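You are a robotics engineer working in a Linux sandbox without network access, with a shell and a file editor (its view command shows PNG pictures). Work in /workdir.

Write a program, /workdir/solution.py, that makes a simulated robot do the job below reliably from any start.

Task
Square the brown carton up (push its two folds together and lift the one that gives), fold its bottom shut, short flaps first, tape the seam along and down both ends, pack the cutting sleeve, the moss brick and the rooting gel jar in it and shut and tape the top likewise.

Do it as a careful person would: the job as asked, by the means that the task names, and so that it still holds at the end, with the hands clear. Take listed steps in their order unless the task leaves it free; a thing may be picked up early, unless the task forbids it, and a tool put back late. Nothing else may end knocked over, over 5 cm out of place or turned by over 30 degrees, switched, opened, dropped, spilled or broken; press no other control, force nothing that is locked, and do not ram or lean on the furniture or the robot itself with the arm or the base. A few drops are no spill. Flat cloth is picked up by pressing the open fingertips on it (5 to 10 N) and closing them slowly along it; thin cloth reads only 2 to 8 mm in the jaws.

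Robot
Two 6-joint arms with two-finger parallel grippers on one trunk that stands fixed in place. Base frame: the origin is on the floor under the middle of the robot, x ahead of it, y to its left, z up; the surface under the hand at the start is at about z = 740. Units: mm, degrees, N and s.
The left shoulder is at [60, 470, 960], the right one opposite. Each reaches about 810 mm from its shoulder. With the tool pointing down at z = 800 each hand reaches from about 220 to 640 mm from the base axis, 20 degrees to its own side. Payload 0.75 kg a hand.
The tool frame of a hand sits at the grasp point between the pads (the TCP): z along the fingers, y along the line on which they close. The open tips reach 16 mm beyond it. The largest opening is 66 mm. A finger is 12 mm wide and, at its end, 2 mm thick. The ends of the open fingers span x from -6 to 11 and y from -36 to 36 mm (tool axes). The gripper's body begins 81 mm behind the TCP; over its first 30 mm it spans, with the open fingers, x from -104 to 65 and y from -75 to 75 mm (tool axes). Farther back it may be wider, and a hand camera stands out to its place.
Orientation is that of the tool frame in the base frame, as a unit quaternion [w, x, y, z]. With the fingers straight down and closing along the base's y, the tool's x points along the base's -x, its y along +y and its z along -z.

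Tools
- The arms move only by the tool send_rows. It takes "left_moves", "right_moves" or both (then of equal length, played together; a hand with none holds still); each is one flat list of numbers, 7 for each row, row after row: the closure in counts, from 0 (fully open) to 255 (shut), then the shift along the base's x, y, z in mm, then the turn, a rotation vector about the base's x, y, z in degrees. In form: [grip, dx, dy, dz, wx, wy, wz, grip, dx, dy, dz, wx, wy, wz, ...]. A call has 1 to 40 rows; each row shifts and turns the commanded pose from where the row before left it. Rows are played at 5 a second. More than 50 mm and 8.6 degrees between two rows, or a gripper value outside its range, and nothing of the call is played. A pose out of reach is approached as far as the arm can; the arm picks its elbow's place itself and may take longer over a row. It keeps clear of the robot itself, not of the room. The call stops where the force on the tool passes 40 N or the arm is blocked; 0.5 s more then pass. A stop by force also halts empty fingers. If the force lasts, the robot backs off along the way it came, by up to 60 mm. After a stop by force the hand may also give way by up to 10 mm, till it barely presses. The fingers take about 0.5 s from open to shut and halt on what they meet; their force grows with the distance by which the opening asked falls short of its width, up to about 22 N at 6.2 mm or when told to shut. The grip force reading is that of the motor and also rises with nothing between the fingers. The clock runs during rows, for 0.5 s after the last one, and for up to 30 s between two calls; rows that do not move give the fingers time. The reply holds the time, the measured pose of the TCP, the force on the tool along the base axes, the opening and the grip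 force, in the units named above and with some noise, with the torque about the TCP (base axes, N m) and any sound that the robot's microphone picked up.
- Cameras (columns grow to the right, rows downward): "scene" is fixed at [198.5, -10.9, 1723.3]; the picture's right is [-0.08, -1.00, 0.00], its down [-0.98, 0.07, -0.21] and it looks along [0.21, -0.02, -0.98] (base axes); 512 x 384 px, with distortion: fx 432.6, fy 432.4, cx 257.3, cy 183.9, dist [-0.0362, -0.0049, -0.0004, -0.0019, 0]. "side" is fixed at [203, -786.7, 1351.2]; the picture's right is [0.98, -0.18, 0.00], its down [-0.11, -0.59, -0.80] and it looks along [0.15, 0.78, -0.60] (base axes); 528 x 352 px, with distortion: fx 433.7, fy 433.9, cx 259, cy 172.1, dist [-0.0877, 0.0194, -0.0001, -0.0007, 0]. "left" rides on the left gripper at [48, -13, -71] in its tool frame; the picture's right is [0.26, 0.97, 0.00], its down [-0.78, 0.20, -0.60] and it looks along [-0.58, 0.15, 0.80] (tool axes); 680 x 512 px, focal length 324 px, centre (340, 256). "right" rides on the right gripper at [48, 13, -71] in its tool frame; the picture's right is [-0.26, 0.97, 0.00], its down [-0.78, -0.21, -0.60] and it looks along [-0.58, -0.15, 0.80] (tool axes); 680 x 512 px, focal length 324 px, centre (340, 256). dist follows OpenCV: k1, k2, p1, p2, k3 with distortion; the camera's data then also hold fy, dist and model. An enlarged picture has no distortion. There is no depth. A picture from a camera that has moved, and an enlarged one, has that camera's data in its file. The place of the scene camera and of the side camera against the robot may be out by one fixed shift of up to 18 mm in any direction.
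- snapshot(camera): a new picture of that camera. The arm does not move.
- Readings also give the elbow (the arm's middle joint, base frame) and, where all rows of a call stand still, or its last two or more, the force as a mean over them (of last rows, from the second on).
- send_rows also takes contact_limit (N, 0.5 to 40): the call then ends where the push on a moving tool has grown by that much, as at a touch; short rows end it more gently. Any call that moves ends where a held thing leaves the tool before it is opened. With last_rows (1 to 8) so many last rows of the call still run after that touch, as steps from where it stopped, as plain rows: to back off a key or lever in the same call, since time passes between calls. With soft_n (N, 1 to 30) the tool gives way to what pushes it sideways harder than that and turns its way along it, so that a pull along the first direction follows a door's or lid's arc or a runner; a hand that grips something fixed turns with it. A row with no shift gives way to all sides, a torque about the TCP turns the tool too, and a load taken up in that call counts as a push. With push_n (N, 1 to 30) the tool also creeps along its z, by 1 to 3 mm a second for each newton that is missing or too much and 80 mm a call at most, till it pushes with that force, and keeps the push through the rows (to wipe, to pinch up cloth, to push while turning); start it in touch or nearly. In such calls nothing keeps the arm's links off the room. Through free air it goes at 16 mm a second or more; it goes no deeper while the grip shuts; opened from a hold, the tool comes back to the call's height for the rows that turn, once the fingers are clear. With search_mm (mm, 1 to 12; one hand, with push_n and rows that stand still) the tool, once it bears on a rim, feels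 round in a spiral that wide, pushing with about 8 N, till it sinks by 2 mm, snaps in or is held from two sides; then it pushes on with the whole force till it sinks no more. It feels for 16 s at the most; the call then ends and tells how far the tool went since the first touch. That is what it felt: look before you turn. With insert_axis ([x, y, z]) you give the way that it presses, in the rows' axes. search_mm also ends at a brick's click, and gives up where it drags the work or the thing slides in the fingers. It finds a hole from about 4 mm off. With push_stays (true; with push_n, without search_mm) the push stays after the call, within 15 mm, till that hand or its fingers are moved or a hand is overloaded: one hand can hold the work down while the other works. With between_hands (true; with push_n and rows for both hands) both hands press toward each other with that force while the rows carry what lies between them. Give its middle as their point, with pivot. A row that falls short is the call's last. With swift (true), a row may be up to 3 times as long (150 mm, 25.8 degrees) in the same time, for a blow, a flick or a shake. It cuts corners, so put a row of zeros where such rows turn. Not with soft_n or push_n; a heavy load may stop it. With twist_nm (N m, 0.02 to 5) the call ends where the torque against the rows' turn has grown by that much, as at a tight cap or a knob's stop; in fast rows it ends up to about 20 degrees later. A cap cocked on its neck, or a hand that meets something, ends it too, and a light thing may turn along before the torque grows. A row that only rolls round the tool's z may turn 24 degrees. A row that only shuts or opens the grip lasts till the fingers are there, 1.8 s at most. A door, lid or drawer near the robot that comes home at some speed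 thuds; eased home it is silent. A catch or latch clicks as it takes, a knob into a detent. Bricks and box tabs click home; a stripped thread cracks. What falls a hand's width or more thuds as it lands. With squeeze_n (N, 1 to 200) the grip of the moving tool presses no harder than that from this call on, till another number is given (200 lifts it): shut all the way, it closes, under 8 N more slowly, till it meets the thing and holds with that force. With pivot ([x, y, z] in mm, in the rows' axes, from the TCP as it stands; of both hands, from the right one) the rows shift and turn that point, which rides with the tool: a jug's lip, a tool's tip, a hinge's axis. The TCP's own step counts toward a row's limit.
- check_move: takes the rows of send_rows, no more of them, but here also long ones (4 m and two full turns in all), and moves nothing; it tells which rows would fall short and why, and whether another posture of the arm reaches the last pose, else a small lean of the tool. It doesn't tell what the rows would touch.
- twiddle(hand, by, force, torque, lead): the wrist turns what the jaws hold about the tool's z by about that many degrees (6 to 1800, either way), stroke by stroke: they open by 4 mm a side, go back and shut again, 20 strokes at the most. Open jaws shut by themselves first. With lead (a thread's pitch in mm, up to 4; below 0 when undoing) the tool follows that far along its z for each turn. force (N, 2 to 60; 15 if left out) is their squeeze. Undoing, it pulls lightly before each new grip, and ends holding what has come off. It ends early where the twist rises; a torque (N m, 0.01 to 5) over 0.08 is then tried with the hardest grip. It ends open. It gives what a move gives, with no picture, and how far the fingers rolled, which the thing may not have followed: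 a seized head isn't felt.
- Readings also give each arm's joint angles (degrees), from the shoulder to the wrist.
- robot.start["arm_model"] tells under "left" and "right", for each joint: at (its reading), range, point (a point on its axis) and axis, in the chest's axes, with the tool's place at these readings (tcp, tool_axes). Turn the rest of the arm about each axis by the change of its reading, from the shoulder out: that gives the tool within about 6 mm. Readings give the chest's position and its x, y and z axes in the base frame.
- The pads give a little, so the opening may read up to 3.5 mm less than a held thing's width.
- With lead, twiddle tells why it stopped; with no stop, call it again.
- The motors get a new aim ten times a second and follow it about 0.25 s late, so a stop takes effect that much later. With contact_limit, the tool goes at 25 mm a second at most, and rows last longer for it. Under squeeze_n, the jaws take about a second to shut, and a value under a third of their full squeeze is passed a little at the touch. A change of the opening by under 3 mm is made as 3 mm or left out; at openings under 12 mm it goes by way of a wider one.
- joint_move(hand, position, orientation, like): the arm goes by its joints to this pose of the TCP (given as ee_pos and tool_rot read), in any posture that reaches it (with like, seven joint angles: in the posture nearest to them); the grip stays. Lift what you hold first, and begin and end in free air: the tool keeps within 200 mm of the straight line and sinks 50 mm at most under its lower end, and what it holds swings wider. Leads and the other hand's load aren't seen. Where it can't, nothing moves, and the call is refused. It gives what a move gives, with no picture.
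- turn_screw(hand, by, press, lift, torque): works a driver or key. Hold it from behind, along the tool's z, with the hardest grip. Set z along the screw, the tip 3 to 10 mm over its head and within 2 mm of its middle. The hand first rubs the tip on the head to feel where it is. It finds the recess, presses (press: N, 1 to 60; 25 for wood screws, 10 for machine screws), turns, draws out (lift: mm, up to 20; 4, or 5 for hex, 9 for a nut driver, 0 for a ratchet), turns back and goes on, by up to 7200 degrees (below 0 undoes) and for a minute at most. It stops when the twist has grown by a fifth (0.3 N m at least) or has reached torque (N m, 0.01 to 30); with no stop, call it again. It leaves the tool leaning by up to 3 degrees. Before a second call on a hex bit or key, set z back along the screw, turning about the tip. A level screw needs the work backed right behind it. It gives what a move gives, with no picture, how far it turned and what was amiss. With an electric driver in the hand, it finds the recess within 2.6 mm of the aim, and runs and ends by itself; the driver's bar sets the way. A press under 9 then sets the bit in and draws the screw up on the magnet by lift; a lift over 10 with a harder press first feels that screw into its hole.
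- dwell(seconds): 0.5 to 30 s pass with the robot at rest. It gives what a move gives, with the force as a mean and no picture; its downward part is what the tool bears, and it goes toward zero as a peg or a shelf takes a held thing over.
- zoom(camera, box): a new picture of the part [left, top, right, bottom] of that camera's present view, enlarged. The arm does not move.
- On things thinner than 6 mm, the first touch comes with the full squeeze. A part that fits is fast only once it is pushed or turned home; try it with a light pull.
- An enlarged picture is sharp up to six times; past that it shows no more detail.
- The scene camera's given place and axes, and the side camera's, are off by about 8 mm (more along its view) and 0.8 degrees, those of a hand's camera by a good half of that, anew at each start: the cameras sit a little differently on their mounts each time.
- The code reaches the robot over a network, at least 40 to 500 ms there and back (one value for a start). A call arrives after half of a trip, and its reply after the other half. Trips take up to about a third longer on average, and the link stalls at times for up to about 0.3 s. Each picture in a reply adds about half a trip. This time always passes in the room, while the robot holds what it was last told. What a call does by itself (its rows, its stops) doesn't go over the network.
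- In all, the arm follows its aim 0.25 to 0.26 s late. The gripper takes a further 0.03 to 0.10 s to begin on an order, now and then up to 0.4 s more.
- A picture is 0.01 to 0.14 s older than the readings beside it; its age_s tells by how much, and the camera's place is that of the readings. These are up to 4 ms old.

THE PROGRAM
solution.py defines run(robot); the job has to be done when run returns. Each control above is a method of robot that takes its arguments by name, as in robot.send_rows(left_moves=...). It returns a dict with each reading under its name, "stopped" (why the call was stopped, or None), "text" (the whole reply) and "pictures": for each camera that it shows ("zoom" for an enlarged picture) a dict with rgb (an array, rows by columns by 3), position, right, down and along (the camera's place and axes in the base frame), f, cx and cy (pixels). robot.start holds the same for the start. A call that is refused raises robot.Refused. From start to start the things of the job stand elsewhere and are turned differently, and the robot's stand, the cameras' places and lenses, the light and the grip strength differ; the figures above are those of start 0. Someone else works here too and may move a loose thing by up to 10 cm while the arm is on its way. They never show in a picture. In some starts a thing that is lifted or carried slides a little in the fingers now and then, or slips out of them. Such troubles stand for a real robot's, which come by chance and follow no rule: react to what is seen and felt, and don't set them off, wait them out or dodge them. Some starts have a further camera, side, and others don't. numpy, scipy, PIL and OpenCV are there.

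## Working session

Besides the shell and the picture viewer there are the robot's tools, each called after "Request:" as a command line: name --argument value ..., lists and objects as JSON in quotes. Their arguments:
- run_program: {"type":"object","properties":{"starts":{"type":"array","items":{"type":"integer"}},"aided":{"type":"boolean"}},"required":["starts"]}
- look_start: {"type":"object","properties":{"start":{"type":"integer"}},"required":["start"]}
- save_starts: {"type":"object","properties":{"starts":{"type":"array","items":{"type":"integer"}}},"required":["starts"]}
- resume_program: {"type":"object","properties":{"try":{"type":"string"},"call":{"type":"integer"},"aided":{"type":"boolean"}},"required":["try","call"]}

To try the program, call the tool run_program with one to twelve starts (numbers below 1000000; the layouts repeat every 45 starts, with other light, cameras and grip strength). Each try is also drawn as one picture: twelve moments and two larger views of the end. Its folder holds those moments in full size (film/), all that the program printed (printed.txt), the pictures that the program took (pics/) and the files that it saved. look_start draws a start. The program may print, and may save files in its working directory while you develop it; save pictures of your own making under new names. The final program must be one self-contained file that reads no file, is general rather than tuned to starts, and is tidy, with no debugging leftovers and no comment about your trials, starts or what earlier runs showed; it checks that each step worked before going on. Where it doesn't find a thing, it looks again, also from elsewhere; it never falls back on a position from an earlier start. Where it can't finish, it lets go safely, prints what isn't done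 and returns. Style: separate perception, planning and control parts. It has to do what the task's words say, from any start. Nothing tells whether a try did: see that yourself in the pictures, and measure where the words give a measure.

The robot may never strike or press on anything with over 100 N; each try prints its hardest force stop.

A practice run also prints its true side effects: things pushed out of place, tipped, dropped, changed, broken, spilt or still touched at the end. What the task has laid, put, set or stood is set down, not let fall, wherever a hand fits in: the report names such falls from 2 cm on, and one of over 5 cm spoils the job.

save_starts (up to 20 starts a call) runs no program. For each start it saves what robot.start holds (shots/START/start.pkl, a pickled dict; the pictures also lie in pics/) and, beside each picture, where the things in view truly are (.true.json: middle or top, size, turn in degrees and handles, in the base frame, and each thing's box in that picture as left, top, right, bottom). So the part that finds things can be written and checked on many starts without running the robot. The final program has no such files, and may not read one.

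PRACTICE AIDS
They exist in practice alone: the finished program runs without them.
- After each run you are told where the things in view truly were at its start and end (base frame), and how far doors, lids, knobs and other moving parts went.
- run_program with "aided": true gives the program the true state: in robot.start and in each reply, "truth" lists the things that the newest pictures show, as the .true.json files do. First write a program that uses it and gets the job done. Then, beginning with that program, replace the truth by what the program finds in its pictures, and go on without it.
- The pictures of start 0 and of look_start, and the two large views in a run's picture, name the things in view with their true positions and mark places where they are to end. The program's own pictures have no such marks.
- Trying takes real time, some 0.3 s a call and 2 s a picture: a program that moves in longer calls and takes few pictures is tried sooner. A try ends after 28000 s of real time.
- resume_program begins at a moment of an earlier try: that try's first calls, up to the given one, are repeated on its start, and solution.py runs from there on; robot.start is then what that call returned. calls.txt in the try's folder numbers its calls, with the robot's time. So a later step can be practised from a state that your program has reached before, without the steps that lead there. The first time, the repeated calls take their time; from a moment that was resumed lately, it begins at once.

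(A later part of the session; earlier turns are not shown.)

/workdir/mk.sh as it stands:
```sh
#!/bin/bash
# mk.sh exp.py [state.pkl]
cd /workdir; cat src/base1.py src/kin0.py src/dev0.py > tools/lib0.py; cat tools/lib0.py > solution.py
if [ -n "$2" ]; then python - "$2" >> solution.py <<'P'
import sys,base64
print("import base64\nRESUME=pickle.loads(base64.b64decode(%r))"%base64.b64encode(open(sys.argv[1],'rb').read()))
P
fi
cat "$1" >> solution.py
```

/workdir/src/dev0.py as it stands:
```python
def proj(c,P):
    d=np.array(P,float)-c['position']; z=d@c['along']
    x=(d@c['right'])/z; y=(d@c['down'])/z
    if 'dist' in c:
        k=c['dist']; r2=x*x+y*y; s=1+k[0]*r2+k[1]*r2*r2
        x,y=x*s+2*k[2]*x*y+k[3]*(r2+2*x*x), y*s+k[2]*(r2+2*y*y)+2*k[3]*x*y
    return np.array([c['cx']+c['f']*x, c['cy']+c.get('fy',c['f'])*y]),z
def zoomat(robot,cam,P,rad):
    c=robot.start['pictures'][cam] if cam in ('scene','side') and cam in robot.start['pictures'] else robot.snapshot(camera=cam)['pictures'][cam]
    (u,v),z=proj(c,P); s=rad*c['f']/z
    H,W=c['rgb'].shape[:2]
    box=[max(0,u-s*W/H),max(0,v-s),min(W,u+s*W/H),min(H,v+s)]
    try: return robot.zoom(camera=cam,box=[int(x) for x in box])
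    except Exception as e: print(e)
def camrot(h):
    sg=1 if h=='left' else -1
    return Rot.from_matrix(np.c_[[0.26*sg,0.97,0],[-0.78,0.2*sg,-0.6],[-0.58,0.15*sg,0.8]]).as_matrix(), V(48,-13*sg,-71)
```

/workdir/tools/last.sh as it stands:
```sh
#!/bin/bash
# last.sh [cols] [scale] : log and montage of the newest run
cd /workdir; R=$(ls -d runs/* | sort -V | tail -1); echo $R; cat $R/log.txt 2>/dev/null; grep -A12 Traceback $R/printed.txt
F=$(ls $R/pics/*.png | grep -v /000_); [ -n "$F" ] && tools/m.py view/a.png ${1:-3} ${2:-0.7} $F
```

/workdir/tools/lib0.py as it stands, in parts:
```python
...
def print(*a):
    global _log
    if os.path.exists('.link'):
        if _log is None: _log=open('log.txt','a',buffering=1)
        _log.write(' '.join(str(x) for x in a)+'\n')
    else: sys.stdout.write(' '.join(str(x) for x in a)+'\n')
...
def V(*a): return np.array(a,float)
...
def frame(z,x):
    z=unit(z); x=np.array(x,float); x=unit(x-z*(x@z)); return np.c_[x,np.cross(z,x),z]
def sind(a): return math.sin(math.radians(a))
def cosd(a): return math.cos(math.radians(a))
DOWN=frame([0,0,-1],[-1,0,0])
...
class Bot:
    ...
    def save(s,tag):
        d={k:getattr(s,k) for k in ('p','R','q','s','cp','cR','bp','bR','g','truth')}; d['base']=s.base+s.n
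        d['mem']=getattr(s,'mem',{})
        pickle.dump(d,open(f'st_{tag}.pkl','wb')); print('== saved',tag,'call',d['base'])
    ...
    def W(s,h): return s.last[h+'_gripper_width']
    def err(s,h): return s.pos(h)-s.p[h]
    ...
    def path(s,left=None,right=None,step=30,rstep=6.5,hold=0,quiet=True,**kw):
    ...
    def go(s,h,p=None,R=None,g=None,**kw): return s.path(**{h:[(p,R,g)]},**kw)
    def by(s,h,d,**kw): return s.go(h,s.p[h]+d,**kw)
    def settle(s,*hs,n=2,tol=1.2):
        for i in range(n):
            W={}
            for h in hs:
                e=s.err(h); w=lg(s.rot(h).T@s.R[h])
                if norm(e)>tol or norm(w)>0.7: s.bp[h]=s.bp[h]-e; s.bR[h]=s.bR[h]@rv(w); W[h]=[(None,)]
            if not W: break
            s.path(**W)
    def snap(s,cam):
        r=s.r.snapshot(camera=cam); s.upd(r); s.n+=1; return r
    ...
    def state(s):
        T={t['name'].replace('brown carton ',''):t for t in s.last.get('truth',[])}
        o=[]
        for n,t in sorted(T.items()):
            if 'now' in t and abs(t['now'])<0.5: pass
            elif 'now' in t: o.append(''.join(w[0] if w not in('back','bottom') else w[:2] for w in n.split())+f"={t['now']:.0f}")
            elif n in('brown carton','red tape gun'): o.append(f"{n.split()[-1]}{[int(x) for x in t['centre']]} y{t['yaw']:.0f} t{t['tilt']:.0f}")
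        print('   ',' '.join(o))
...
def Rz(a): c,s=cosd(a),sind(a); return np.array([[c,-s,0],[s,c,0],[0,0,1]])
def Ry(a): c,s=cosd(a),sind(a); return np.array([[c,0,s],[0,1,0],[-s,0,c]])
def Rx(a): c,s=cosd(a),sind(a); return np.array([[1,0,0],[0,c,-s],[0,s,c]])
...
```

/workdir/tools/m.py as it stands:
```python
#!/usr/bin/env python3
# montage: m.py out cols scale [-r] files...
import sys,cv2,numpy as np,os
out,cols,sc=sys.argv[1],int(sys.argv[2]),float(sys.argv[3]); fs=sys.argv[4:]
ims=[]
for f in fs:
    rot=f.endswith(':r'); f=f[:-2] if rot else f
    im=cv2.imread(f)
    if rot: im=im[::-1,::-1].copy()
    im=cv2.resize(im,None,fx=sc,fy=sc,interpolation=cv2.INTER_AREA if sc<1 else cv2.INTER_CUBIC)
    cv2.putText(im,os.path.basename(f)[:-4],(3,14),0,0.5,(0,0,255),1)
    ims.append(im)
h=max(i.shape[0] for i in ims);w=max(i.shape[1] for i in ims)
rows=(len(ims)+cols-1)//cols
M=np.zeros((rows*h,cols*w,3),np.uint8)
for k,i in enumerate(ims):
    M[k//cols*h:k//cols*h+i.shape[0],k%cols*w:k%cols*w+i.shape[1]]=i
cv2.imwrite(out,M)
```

```bash
cd /workdir
cat > exp/e15.py <<'E'
def T(b,n,k='centre'): return np.array(b.truth[n][k])
SG={'left':1,'right':-1}
def run(robot):
    b=Bot(robot); b.snap('scene'); b.state()
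    def box():
        hn,hf=T(b,'front bottom flap','pivot'),T(b,'back bottom flap','pivot')
        return (hn+hf)/2,Rz(b.truth['brown carton']['yaw']+90)
    M,K=box()
    def ang(): return [b.truth[h+' bottom flap']['now'] for h in ('front','back','left','right')],b.truth['brown carton']['centre'],b.truth['brown carton']['yaw']
    RL=lambda: K@Rz(-15)@frame([cosd(35),0,-sind(35)],[0,0,-1])
    def L(s,z,y=-20): return (M+K@V(-75+s,y,z)-RL()@V(0,0,16),RL(),255)
    def arc(a,r=55): return r*sind(a)-3*cosd(a),r*cosd(a)+3*sind(a)
    RP=K@Rx(20)@frame([0,0,-1],[0,-1,0])
    pp=M+K@V(75,-20,25)
    b.path(left=[(M+V(-150,120,130),Rz(-30)@RL(),255),L(-25,100),L(-20,55)],right=[(pp+[0,-40,110],RP,0),(pp-RP[:,2]*80,),(pp,)],quiet=False); b.settle(*H)
    b.go('right',g=255,hold=2); print(ang())
    for a in (0,20,40,60,80,90,105):
        b.path(left=[L(*arc(a))],step=8); print(a,b.err('left'),ang())
    b.snap('scene')
    b.go('right',g=0,hold=2); b.go('right',b.p['right']-RP[:,2]*80)
    M,K=box()
    RR=K@Ry(20)@frame([0,sind(45),-cosd(45)],[0,0,-1])
    def Rr(s,z,y=-40): return (M+K@V(75-s,y,z)-RR@V(0,0,16),RR,255)
    b.path(right=[Rr(-25,110),Rr(-22,55)]); b.settle('right')
    for a in (0,20,40,60,80,90,105):
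        b.path(right=[Rr(*arc(a,55-15*sind(a)))],step=8); print(a,b.err('right'),ang())
    b.snap('scene')
    M,K=box()
    b.path(left=[L(55,2),L(70,4),L(90,4),L(90,-12)],step=6); print(b.err('left'),ang())
    b.path(right=[Rr(40,30),Rr(40,120,-120)]); print(b.err('left'),ang())
    b.snap('scene'); b.snap('left'); b.save('long')
E
./mk.sh exp/e15.py runs/029_start43/st_short.pkl
```

```text
(no output)
```

Request:
resume_program --try "029_start43" --call 86 --aided true

```text
start 43: the program ran to its end; ended at 228 s after 30 calls; force stops 0; side effects: swap carton front bottom is still touched; picture: runs/031_start43/film.png
truly, at the start (base frame, mm): brown carton middle [430.0, -145.0, 742.0], turned -90.0 degrees; cutting sleeve middle [560.0, 120.0, 759.0], turned -90.0 degrees; brown carton inside top [385.0, -145.0, 818.0], turned -90.0 degrees; moss brick middle [460.0, 120.0, 756.0], turned -90.0 degrees; rooting gel jar middle [360.0, 120.0, 760.0], turned -90.0 degrees; brown carton front bottom flap middle [341.0, -145.0, 742.0], turned to 0.0 degrees (shut 90.0, open 0.0); brown carton left bottom flap middle [345.0, -110.0, 748.0], turned to 0.0 degrees (shut 90.0, open 0.0); brown carton back bottom flap middle [341.0, -295.0, 751.0], turned to 0.0 degrees (shut 90.0, open 0.0); brown carton left wall middle [430.0, -110.0, 748.0], turned to 2.0 degrees (shut 90.0, open 0.0); brown carton back wall middle [430.0, -295.0, 751.0], turned to 178.0 degrees (shut 90.0, open 0.0); brown carton front top flap middle [519.0, -145.0, 742.0], turned to 0.0 degrees (shut 90.0, open 0.0); brown carton left top flap middle [515.0, -110.0, 748.0], turned to 0.0 degrees (shut 90.0, open 0.0); brown carton back top flap middle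 [519.0, -295.0, 751.0], turned to 0.0 degrees (shut 90.0, open 0.0); red tape gun middle [470.0, -560.0, 769.0], turned 0.0 degrees
truly, at the end (base frame, mm): brown carton middle [237.0, -55.0, 865.0], turned -121.0 degrees; cutting sleeve middle [560.0, 120.0, 759.0], turned -90.0 degrees; brown carton inside top [303.0, -94.0, 911.0], turned -121.0 degrees; moss brick middle [465.0, 140.0, 756.0], turned -91.0 degrees; rooting gel jar middle [360.0, 120.0, 760.0], turned -90.0 degrees; brown carton back bottom flap middle [366.0, -133.0, 955.0], turned to 4.3 degrees (shut 90.0, open 0.0); brown carton back wall middle [369.0, -135.0, 867.0], turned to 90.7 degrees (shut 90.0, open 0.0); brown carton front bottom flap middle [270.0, -74.0, 919.0], turned to 86.2 degrees (shut 90.0, open 0.0); brown carton right bottom flap middle [265.0, -159.0, 907.0], turned to 98.6 degrees (shut 90.0, open 0.0); brown carton left bottom flap middle [340.0, -31.0, 913.0], turned to 89.5 degrees (shut 90.0, open 0.0); brown carton right wall middle [246.0, -191.0, 866.0], turned to 89.3 degrees (shut 90.0, open 0.0); brown carton left wall middle [360.0, 1.0, 866.0], turned to 89.3 degrees (shut 90.0, open 0.0); brown carton back top flap middle [369.0, -135.0, 778.0], turned to 1.1 degrees (shut 90.0, open 0.0); brown carton front top flap middle [244.0, -59.0, 777.0], turned to 10.1 degrees (shut 90.0, open 0.0); brown carton right top flap middle [246.0, -191.0, 781.0], turned to -0.0 degrees (shut 90.0, open 0.0); brown carton left top flap middle [361.0, 1.0, 781.0], turned to 0.2 degrees (shut 90.0, open 0.0)
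truly, parts that move: brown carton front bottom flap turns from 90 (shut) to 0 (open) degrees: 0 at the start, -0.9 to 90.7 on the way, 86.2 at the end; brown carton left bottom flap turns from 90 (shut) to 0 (open) degrees: 0 at the start, 0 to 94.2 on the way, 89.5 at the end; brown carton back bottom flap turns from 90 (shut) to 0 (open) degrees: 0 at the start, -1.4 to 17.2 on the way, 4.3 at the end; brown carton left wall turns from 90 (shut) to 0 (open) degrees: 2 at the start, 2 to 91.4 on the way, 89.3 at the end; brown carton back wall turns from 90 (shut) to 0 (open) degrees: 178 at the start, 88.6 to 178 on the way, 90.7 at the end; brown carton front top flap turns from 90 (shut) to 0 (open) degrees: 0 at the start, 0 to 18.6 on the way, 10.1 at the end; brown carton left top flap turns from 90 (shut) to 0 (open) degrees: 0 at the start, 0 to 0.2 on the way, 0.2 at the end; brown carton back top flap turns from 90 (shut) to 0 (open) degrees: 0 at the start, -2.6 to 1.1 on the way, 1.1 at the end
```

```bash
cd /workdir && tools/last.sh 3 0.6
```

```text
runs/031_start43
    babof=-1 batf=1 baw=93 carton[293, -86, 866] y-99 t90 fbof=-1 ftf=1 lbof=85 lw=87 rbof=99 rw=87
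[88] l want [ 259.6 -101.1  981.2] err [ 1.8 -0.3  3.5] rot [ 0.1 -0.   0.1] F [-1.  -2.   3.3] w 0.0
[88] r want [ 439.4 -133.   942. ] err [ 1.  -2.1  1.4] rot [-0.4 -0.5 -0.4] F [1.7 1.5 3.5] w 66.0
([-0.9, -1.4, 84.8, 98.9], [292.0, -83.0, 867.0], -100.0)
0 [-2.5 -0.1 -0.4] ([0.6, -1.4, 84.8, 98.9], [292.0, -83.0, 867.0], -100.0)
20 [-11.1  -3.7   0.6] ([7.2, 0.6, 85.0, 98.9], [294.0, -86.0, 872.0], -101.0)
40 [-18.6  -7.5   3.5] ([15.4, 0.5, 85.2, 98.9], [300.0, -91.0, 868.0], -101.0)
60 [-18.7  -9.5   8.7] ([34.6, 0.1, 86.2, 98.9], [300.0, -92.0, 866.0], -101.0)
80 [-16.6 -10.6  17.6] ([55.9, 0.1, 87.8, 98.9], [301.0, -93.0, 866.0], -101.0)
90 [-14.  -10.6  18.4] ([72.7, 0.1, 88.8, 98.9], [300.0, -92.0, 866.0], -101.0)
105 [ 0.9 -5.  22.7] ([90.3, -0.5, 90.4, 98.9], [296.0, -91.0, 866.0], -101.0)
0 [ 1.2 -1.9 -1.6] ([90.4, 4.6, 90.4, 98.9], [291.0, -90.0, 866.0], -101.0)
20 [ 2.5 -2.7  2.8] ([90.4, 8.5, 90.4, 98.9], [281.0, -88.0, 864.0], -101.0)
40 [ 3.3 -2.7  6.6] ([90.4, 12.9, 90.5, 98.8], [274.0, -87.0, 862.0], -101.0)
60 [ 7.3 -3.2 18.6] ([90.4, 17.2, 91.1, 98.8], [274.0, -87.0, 862.0], -101.0)
80 [ 5.7 -3.3  6.4] ([90.6, 9.2, 93.2, 98.7], [264.0, -76.0, 865.0], -107.0)
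90 [ 4.7 -3.2  5.7] ([90.6, 8.1, 93.9, 98.7], [262.0, -75.0, 865.0], -108.0)
105 [ 4.6 -2.4 12.8] ([90.7, 8.4, 94.2, 98.7], [261.0, -74.0, 865.0], -108.0)
[ 1.3 -1.3 11.9] ([85.5, 4.0, 89.3, 98.7], [239.0, -57.0, 866.0], -114.0)
[-1.3 -3.1 11. ] ([86.3, 4.3, 89.5, 98.6], [237.0, -55.0, 865.0], -121.0)
== saved long call 116
```

View /workdir/view/a.png

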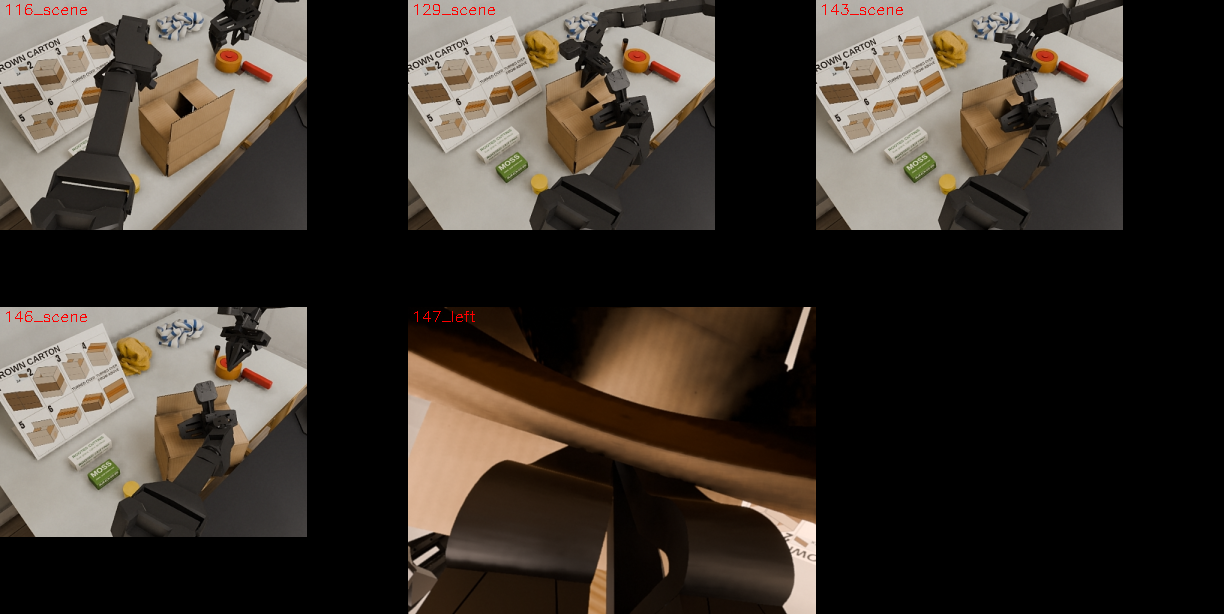

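```bash
cd /workdir
cat > exp/e15.py <<'E'
def T(b,n,k='centre'): return np.array(b.truth[n][k])
SG={'left':1,'right':-1}
def run(robot):
    b=Bot(robot); b.snap('scene'); b.state()
    def box():
        hn,hf=T(b,'front bottom flap','pivot'),T(b,'back bottom flap','pivot')
        return (hn+hf)/2,Rz(b.truth['brown carton']['yaw']+90)
    M,K=box()
    def ang(): return [b.truth[h+' bottom flap']['now'] for h in ('front','back','left','right')],b.truth['brown carton']['centre'],b.truth['brown carton']['yaw']
    hinge={h:T(b,h+' bottom flap','pivot') for h in H}
    def tipw(h,s,z,g=0):
        R=K@Ry(-15)@DOWN; sg=SG[h]
        return (hinge[h]+K@V(20,-sg*s,z)-R@V(0,-sg*33*(1-g/255),16),R,g)
    b.path(**{h:[tipw(h,40,60),tipw(h,40,0),tipw(h,35,-35)] for h in H},step=12); print(ang())
    b.path(**{h:[tipw(h,12,-35,190)] for h in H},step=3,ramp=True); print(ang(),b.W('left'),b.W('right'))
    b.path(**{h:[tipw(h,35,-35,0),tipw(h,40,0),tipw(h,40,60),tipw(h,-20,130)] for h in H},step=10,ramp=True); print(ang())
    b.go('left',[330,230,1050],DOWN)
    M,K=box()
    def pinch(M,K,up=0): return (M+K@V(76,0,5+up),K@frame([0,0,-1],[0,-1,0]))
    b.path(right=[pinch(M,K,105)]); b.settle('right'); b.path(right=[pinch(M,K)],step=15); b.go('right',g=255,hold=2)
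    M1=V(400,-100,M[2]); y0=b.truth['brown carton']['yaw']+90
    b.path(right=[pinch(M,K,18)]+[pinch(M+(M1-M)*t,Rz(y0+(-90-y0)*t),18) for t in (0.25,0.5,0.75,1)]+[pinch(M1,Rz(-90),-3)],step=12,rstep=4,quiet=False)
    b.go('right',g=0,hold=2); b.by('right',[0,0,105]); b.snap('scene'); b.state(); b.save('turned')
    M,K=box(); K=K@Rz(90)
    def vb(h,pitch,out,z):
        sg=SG[h]; R=K@frame([0,-sg*cosd(pitch),-sind(pitch)],[-1,0,0])
        return (M+K@V(0,sg*(78.5+out),z)-R@V(0,sg*33,16),R,0)
    b.path(**{h:[vb(h,30,90,90),vb(h,5,30,-15),vb(h,5,15,-15)] for h in H},quiet=False); b.settle(*H)
    for pitch,out,z in ((5,0,-15),(15,-5,-15),(25,-7,-15),(35,-7,-17),(45,-7,-22),(50,-6,-30),(50,-4,-40),(50,-3,-50),(50,-3,-58)):
        b.path(**{h:[vb(h,pitch,out,z)] for h in H},step=5,rstep=3); print(pitch,z,b.err('left'),b.err('right'),ang())
        if pitch==35: b.snap('scene')
    b.snap('scene'); b.snap('left'); b.save('long')
E
./mk.sh exp/e15.py runs/029_start43/st_short.pkl
```

```text
(no output)
```

Request:
resume_program --try "029_start43" --call 86 --aided true

```text
start 43: the program ran to its end; ended at 237 s after 28 calls; force stops 0; side effects: swap carton is still touched; swap carton back is still touched; swap carton back bottom is still touched; swap carton front bottom is still touched; picture: runs/032_start43/film.png
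truly, at the start (base frame, mm): brown carton middle [430.0, -145.0, 742.0], turned -90.0 degrees; cutting sleeve middle [560.0, 120.0, 759.0], turned -90.0 degrees; brown carton inside top [385.0, -145.0, 818.0], turned -90.0 degrees; moss brick middle [460.0, 120.0, 756.0], turned -90.0 degrees; rooting gel jar middle [360.0, 120.0, 760.0], turned -90.0 degrees; brown carton front bottom flap middle [341.0, -145.0, 742.0], turned to 0.0 degrees (shut 90.0, open 0.0); brown carton left bottom flap middle [345.0, -110.0, 748.0], turned to 0.0 degrees (shut 90.0, open 0.0); brown carton back bottom flap middle [341.0, -295.0, 751.0], turned to 0.0 degrees (shut 90.0, open 0.0); brown carton left wall middle [430.0, -110.0, 748.0], turned to 2.0 degrees (shut 90.0, open 0.0); brown carton back wall middle [430.0, -295.0, 751.0], turned to 178.0 degrees (shut 90.0, open 0.0); brown carton front top flap middle [519.0, -145.0, 742.0], turned to 0.0 degrees (shut 90.0, open 0.0); brown carton left top flap middle [515.0, -110.0, 748.0], turned to 0.0 degrees (shut 90.0, open 0.0); brown carton back top flap middle [519.0, -295.0, 751.0], turned to 0.0 degrees (shut 90.0, open 0.0); red tape gun middle [470.0, -560.0, 769.0], turned 0.0 degrees
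truly, at the end (base frame, mm): brown carton middle [420.0, -26.0, 866.0], turned 177.0 degrees; cutting sleeve middle [560.0, 120.0, 759.0], turned -90.0 degrees; brown carton inside top [416.0, -102.0, 911.0], turned 177.0 degrees; moss brick middle [465.0, 140.0, 756.0], turned -91.0 degrees; rooting gel jar middle [360.0, 120.0, 760.0], turned -90.0 degrees; brown carton front bottom flap middle [418.0, -62.0, 930.0], turned to 70.8 degrees (shut 90.0, open 0.0); brown carton back bottom flap middle [408.0, -141.0, 917.0], turned to 90.5 degrees (shut 90.0, open 0.0); brown carton back wall middle [406.0, -179.0, 866.0], turned to 92.6 degrees (shut 90.0, open 0.0); brown carton left bottom flap middle [487.0, -105.0, 912.0], turned to 91.8 degrees (shut 90.0, open 0.0); brown carton right bottom flap middle [339.0, -100.0, 907.0], turned to 99.1 degrees (shut 90.0, open 0.0); brown carton back top flap middle [406.0, -176.0, 778.0], turned to 3.7 degrees (shut 90.0, open 0.0); brown carton left wall middle [525.0, -108.0, 866.0], turned to 87.4 degrees (shut 90.0, open 0.0); brown carton right wall middle [301.0, -96.0, 866.0], turned to 87.4 degrees (shut 90.0, open 0.0); brown carton front top flap middle [420.0, -25.0, 778.0], turned to -1.0 degrees (shut 90.0, open 0.0); brown carton left top flap middle [524.0, -108.0, 781.0], turned to 0.1 degrees (shut 90.0, open 0.0); brown carton right top flap middle [301.0, -96.0, 781.0], turned to -0.0 degrees (shut 90.0, open 0.0)
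truly, parts that move: brown carton front bottom flap turns from 90 (shut) to 0 (open) degrees: 0 at the start, -0.9 to 70.8 on the way, 70.8 at the end; brown carton left bottom flap turns from 90 (shut) to 0 (open) degrees: 0 at the start, 0 to 154.7 on the way, 91.8 at the end; brown carton back bottom flap turns from 90 (shut) to 0 (open) degrees: 0 at the start, -1.4 to 90.5 on the way, 90.5 at the end; brown carton left wall turns from 90 (shut) to 0 (open) degrees: 2 at the start, 2 to 87.4 on the way, 87.4 at the end; brown carton back wall turns from 90 (shut) to 0 (open) degrees: 178 at the start, 92.6 to 178 on the way, 92.6 at the end; brown carton front top flap turns from 90 (shut) to 0 (open) degrees: 0 at the start, -1.3 to 1.1 on the way, -1 at the end; brown carton left top flap turns from 90 (shut) to 0 (open) degrees: 0 at the start, 0 to 0.1 on the way, 0.1 at the end; brown carton back top flap turns from 90 (shut) to 0 (open) degrees: 0 at the start, -0.1 to 4.1 on the way, 3.7 at the end
```

```bash
cd /workdir && tools/last.sh 3 0.6
```

```text
runs/032_start43
    babof=-1 batf=1 baw=93 carton[293, -86, 866] y-99 t90 fbof=-1 ftf=1 lbof=85 lw=87 rbof=99 rw=87
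([-0.9, -1.4, 128.2, 140.0], [293.0, -86.0, 866.0], -99.0)
([-0.9, -1.4, 154.7, 166.5], [291.0, -87.0, 867.0], -99.0) 17.8 17.6
([-0.9, -1.4, 97.9, 99.3], [290.0, -88.0, 866.0], -100.0)
[96] r want [ 400. -176.  919.] err [2.  0.6 2.9] rot [ 0.5 -0.3  0.2] F [ 2.6  0.6 13.2] w 2.9
    babof=-1 baw=93 carton[412, -25, 866] y178 t90 fbof=-1 ftf=1 lbof=95 lw=87 rbof=99 rw=87
== saved turned call 99
[100] l want [410.2   5.  936.3] err [1.3 0.4 0.5] rot [-0.1  0.3 -0. ] F [-6.7  5.1  2.7] w 65.9
[100] r want [ 402.8 -208.   936.3] err [ 0.6 -0.3 -0.7] rot [ 0.2 -0.  -0. ] F [-5.5 -1.6  2.7] w 65.5
5 -15 [2.8 1.5 1.2] [ 0.9 -0.6  1.1] ([3.4, 3.4, 95.2, 99.2], [414.0, -23.0, 866.0], 178.0)
15 -15 [ 8.5  7.6 -0.9] [ 3.8 -5.5 -1. ] ([15.0, 17.5, 95.2, 99.2], [419.0, -22.0, 868.0], 177.0)
25 -15 [11.8  8.6  5.5] [ 5.1 -7.2  1.3] ([25.2, 29.7, 95.1, 99.1], [420.0, -23.0, 866.0], 177.0)
35 -17 [13.   8.5  6.9] [ 5.6 -7.7  2.5] ([36.4, 43.3, 91.9, 99.1], [420.0, -24.0, 866.0], 177.0)
45 -22 [14.4  9.  11.9] [ 6.2 -7.8  5.9] ([46.8, 57.7, 91.9, 99.1], [420.0, -25.0, 866.0], 177.0)
50 -30 [15.3  8.5 19.6] [ 6.5 -6.3 11. ] ([52.3, 66.1, 91.8, 99.1], [420.0, -25.0, 866.0], 177.0)
50 -40 [15.1  6.3 20.7] [ 7.5 -5.4 12.2] ([59.3, 75.3, 91.8, 99.1], [420.0, -26.0, 866.0], 177.0)
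50 -50 [15.2  4.6 23.5] [ 7.6 -5.1 10.7] ([66.4, 88.3, 91.8, 99.1], [420.0, -26.0, 866.0], 177.0)
50 -58 [15.6  4.5 27. ] [ 7.5 -4.5 15.9] ([70.7, 90.5, 91.8, 99.1], [420.0, -26.0, 866.0], 177.0)
== saved long call 114
```

View /workdir/view/a.png

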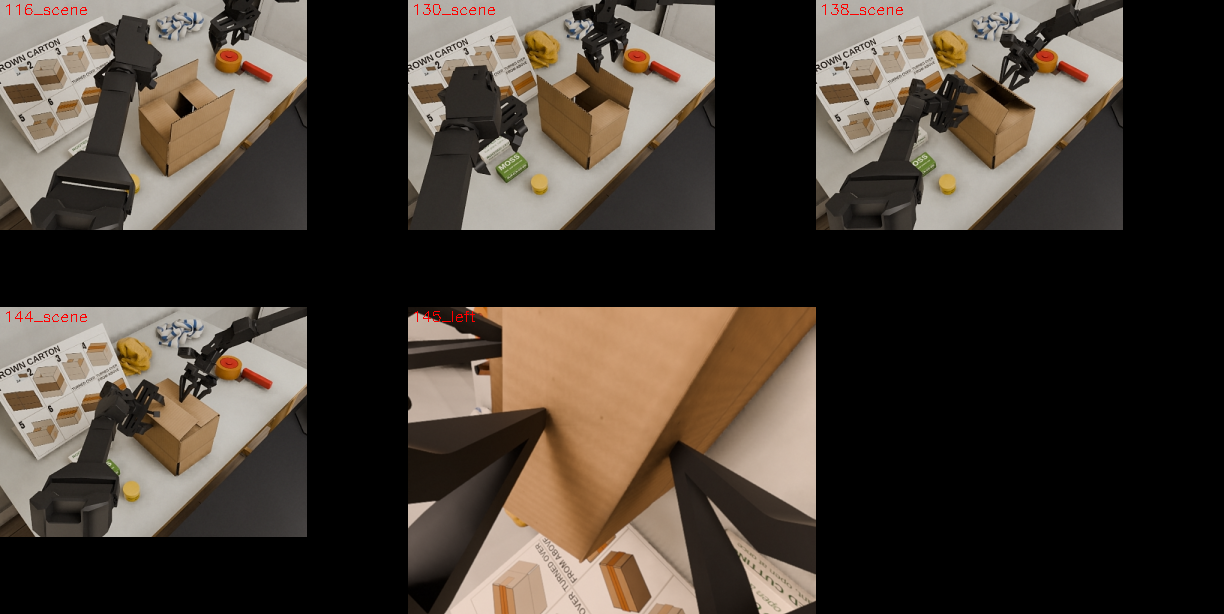

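```bash
cd /workdir; ls; cat mk.sh; cat src/base1.py
```

```text
exp
mk.sh
pics
runs
shots
solution.py
src
start0
tools
view
#!/bin/bash
# mk.sh exp.py [state.pkl]
cd /workdir; cat src/base1.py src/kin0.py src/dev0.py > tools/lib0.py; cat tools/lib0.py > solution.py
if [ -n "$2" ]; then python - "$2" >> solution.py <<'P'
import sys,base64
print("import base64\nRESUME=pickle.loads(base64.b64decode(%r))"%base64.b64encode(open(sys.argv[1],'rb').read()))
P
fi
cat "$1" >> solution.py
import os, sys, json, pickle, math, time, re, numpy as np, cv2
from scipy.spatial.transform import Rotation as Rot
from scipy.optimize import least_squares
np.set_printoptions(precision=1, suppress=True, linewidth=200)
_log=None
def print(*a):
    global _log
    if os.path.exists('.link'):
        if _log is None: _log=open('log.txt','a',buffering=1)
        _log.write(' '.join(str(x) for x in a)+'\n')
    else: sys.stdout.write(' '.join(str(x) for x in a)+'\n')
def q2R(q): return Rot.from_quat([q[1],q[2],q[3],q[0]]).as_matrix()
def R2q(R):
    q=Rot.from_matrix(R).as_quat(); return [float(q[3]),float(q[0]),float(q[1]),float(q[2])]
def rv(v): return cv2.Rodrigues(np.radians(np.array(v,float)))[0]
def lg(R): return np.degrees(Rot.from_matrix(R).as_rotvec())
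def V(*a): return np.array(a,float)
norm=np.linalg.norm
def unit(v):
    v=np.array(v,float); return v/norm(v)
def frame(z,x):
    z=unit(z); x=np.array(x,float); x=unit(x-z*(x@z)); return np.c_[x,np.cross(z,x),z]
def sind(a): return math.sin(math.radians(a))
def cosd(a): return math.cos(math.radians(a))
DOWN=frame([0,0,-1],[-1,0,0])
H=('left','right')
def levers(h,q):
    p,R,e,w=fk(h,q); s=1 if h=='right' else -1
    B=Rz(s*q[0]); F=B@Ry(q[1]+q[2]); c=w+R[:,2]*100
    t=lambda ax,o,pt: (ax[1]*(pt[0]-o[0])-ax[0]*(pt[1]-o[1]))/400
    return np.array([0,t(B[:,1],SH[h],e*0.4+c*0.6),t(B[:,1],e,c*0.7+e*0.3),t(F[:,2]*s,w,c),t((F@Rz(s*q[3]))[:,1],w,c),0])
SAG=V(0,1.6,0.6,1.7,1.0,0)
def ikn(h,p,R,q0):
    a=ik(h,p,R)
    if a is None: return None
    b=ik(h,p,R,True)
    for q in (a,b): q[[3,5]]+=360*np.round((q0[[3,5]]-q[[3,5]])/360)
    return a if np.abs(a-q0).sum()<=np.abs(b-q0).sum() else b
class Bot:
    def __init__(s,robot):
        s.r=robot; s.last=robot.start; s.n=0; s.truth={}
        s.p={};s.R={};s.q={};s.s={};s.cp={};s.cR={};s.bp={};s.bR={}
        for h in H:
            s.p[h]=s.pos(h); s.R[h]=s.rot(h); s.q[h]=ikn(h,s.p[h],s.R[h],s.Q(h)); s.s[h]=np.zeros(6)
            s.cp[h],s.cR[h]=fk(h,s.q[h]-SAG*levers(h,s.q[h]))[:2]; s.bp[h]=np.zeros(3); s.bR[h]=np.eye(3)
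        s.g={h:(0 if s.last[h+'_gripper_width']>64 else 255) for h in H}
        s.upd(s.last); s.base=0
        f=globals().get('RESUME')
        if f: s.__dict__.update(f); s.truth.update({t['name'].replace('brown carton ',''):t for t in s.last.get('truth',[])})
    def save(s,tag):
        d={k:getattr(s,k) for k in ('p','R','q','s','cp','cR','bp','bR','g','truth')}; d['base']=s.base+s.n
        d['mem']=getattr(s,'mem',{})
        pickle.dump(d,open(f'st_{tag}.pkl','wb')); print('== saved',tag,'call',d['base'])
    def upd(s,r):
        for t in r.get('truth',[]): s.truth[t['name'].replace('brown carton ','')]=t
    def pos(s,h): return np.array(s.last[h+'_ee_pos'])
    def rot(s,h): return q2R(s.last[h+'_tool_rot'])
    def Q(s,h): return np.array(s.last[h+'_joint angles'])[[0,1,3,4,5,6]]
    def F(s,h): return np.array(s.last[h+'_wrist_force'])
    def W(s,h): return s.last[h+'_gripper_width']
    def err(s,h): return s.pos(h)-s.p[h]
    def aim(s,h,p,R):
        q=ikn(h,p+s.bp[h],R@s.bR[h],s.q[h])
        if q is None: raise RuntimeError(f'unreachable {h} {p}')
        if (q<QLO).any() or (q>QHI).any(): print('!! limit',h,p,q)
        s.s[h]=np.clip(s.s[h]+(q-s.q[h])/0.15,-1,1); s.q[h]=q
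        T=levers(h,q); de=V(0.15,0.4+0.75*abs(T[1]),0.36,0.17,0.22,0.2)*0.95
        pc,Rc=fk(h,q-SAG*T+de*s.s[h])[:2]
        row=np.r_[pc-s.cp[h],lg(Rc@s.cR[h].T)]; s.cp[h],s.cR[h]=pc,Rc
        return row
    def path(s,left=None,right=None,step=30,rstep=6.5,hold=0,quiet=True,**kw):
        W={h:w for h,w in zip(H,(left,right)) if w}
        N=max(len(w) for w in W.values()); rows={h:[] for h in W}; tr={h:[(s.cp[h],s.cR[h])] for h in W}
        for i in range(N):
            seg={}
            for h,w in W.items():
                e=list(w[min(i,len(w)-1)])+[None]*2
                p=s.p[h] if e[0] is None else np.array(e[0],float); R=s.R[h] if e[1] is None else e[1]; g=s.g[h] if e[2] is None else e[2]
                seg[h]=(s.p[h],s.R[h],p-s.p[h],lg(R@s.R[h].T),s.g[h],g); s.p[h],s.R[h],s.g[h]=p,R,g
            n=max([1]+[int(np.ceil(max(norm(e[2])/step,norm(e[3])/rstep)-1e-6)) for e in seg.values()])
            for k in range(1,n+1):
                rr={h:s.aim(h,p+d*k/n,rv(w*k/n)@R) for h,(p,R,d,w,g0,g) in seg.items()}
                m=max([1]+[int(np.ceil(max(norm(x[:3])/49,norm(x[3:])/8.5))) for x in rr.values()])
                for h in W:
                    g0,g=seg[h][4:]
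                    if kw.get('ramp'): g=g0+(g-g0)*k/n
                    for j in range(m):
                        rows[h].append([g,*(rr[h]/m)]); a,b=tr[h][-1]; tr[h].append((a+rr[h][:3]/m,rv(rr[h][3:]/m)@b))
        kw.pop('ramp',None)
        for h in W: rows[h]+=[[s.g[h],0,0,0,0,0,0]]*hold; tr[h]+=[tr[h][-1]]*hold
        n=len(rows[h])
        for i in range(0,n,40):
            r=s.r.send_rows(**{h+'_moves':[float(x) for row in rows[h][i:i+40] for x in row] for h in W},**kw); s.last=r; s.upd(r); s.n+=1
            if r['stopped']: break
        if not quiet or r['stopped']:
            for h in W: s.show(h)
        if r['stopped']:
            print('STOPPED',r['stopped'][:250])
            m=re.search(r'row (\d+)',r['stopped']); k=i+int(m.group(1)) if m else n
            for h in W:
                s.p[h],s.R[h]=s.pos(h),s.rot(h); s.q[h]=ikn(h,s.p[h],s.R[h],s.Q(h))
                if "row's line" in r['stopped']:
                    T=tr[h][max(0,k-7):k+1]
                    c=[(a[0]+(b[0]-a[0])*t,rv(lg(b[1]@a[1].T)*t)@a[1]) for a,b in zip(T,T[1:]) for t in np.linspace(0,1,11)]
                    s.cp[h],s.cR[h]=min(c,key=lambda e:norm(e[0]-s.p[h])+norm(lg(e[1]@s.R[h].T)))
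                else: s.cp[h],s.cR[h]=s.p[h],s.R[h]
        if 'sound' in r: print('sound',r['sound'])
        return r
    def show(s,h):
        print(f"[{s.base+s.n}]",h[0],'want',s.p[h],'err',s.err(h),'rot',lg(s.rot(h)@s.R[h].T),'F',s.F(h),'w',s.W(h))
    def go(s,h,p=None,R=None,g=None,**kw): return s.path(**{h:[(p,R,g)]},**kw)
    def by(s,h,d,**kw): return s.go(h,s.p[h]+d,**kw)
    def settle(s,*hs,n=2,tol=1.2):
        for i in range(n):
            W={}
            for h in hs:
                e=s.err(h); w=lg(s.rot(h).T@s.R[h])
                if norm(e)>tol or norm(w)>0.7: s.bp[h]=s.bp[h]-e; s.bR[h]=s.bR[h]@rv(w); W[h]=[(None,)]
            if not W: break
            s.path(**W)
    def snap(s,cam):
        r=s.r.snapshot(camera=cam); s.upd(r); s.n+=1; return r
    def zoom(s,cam,P,rad):
        r=zoomat(s.r,cam,P,rad); s.n+=1+(cam in H)
        if r: s.upd(r)
        return r
    def state(s):
        T={t['name'].replace('brown carton ',''):t for t in s.last.get('truth',[])}
        o=[]
        for n,t in sorted(T.items()):
            if 'now' in t and abs(t['now'])<0.5: pass
            elif 'now' in t: o.append(''.join(w[0] if w not in('back','bottom') else w[:2] for w in n.split())+f"={t['now']:.0f}")
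            elif n in('brown carton','red tape gun'): o.append(f"{n.split()[-1]}{[int(x) for x in t['centre']]} y{t['yaw']:.0f} t{t['tilt']:.0f}")
        print('   ',' '.join(o))
```

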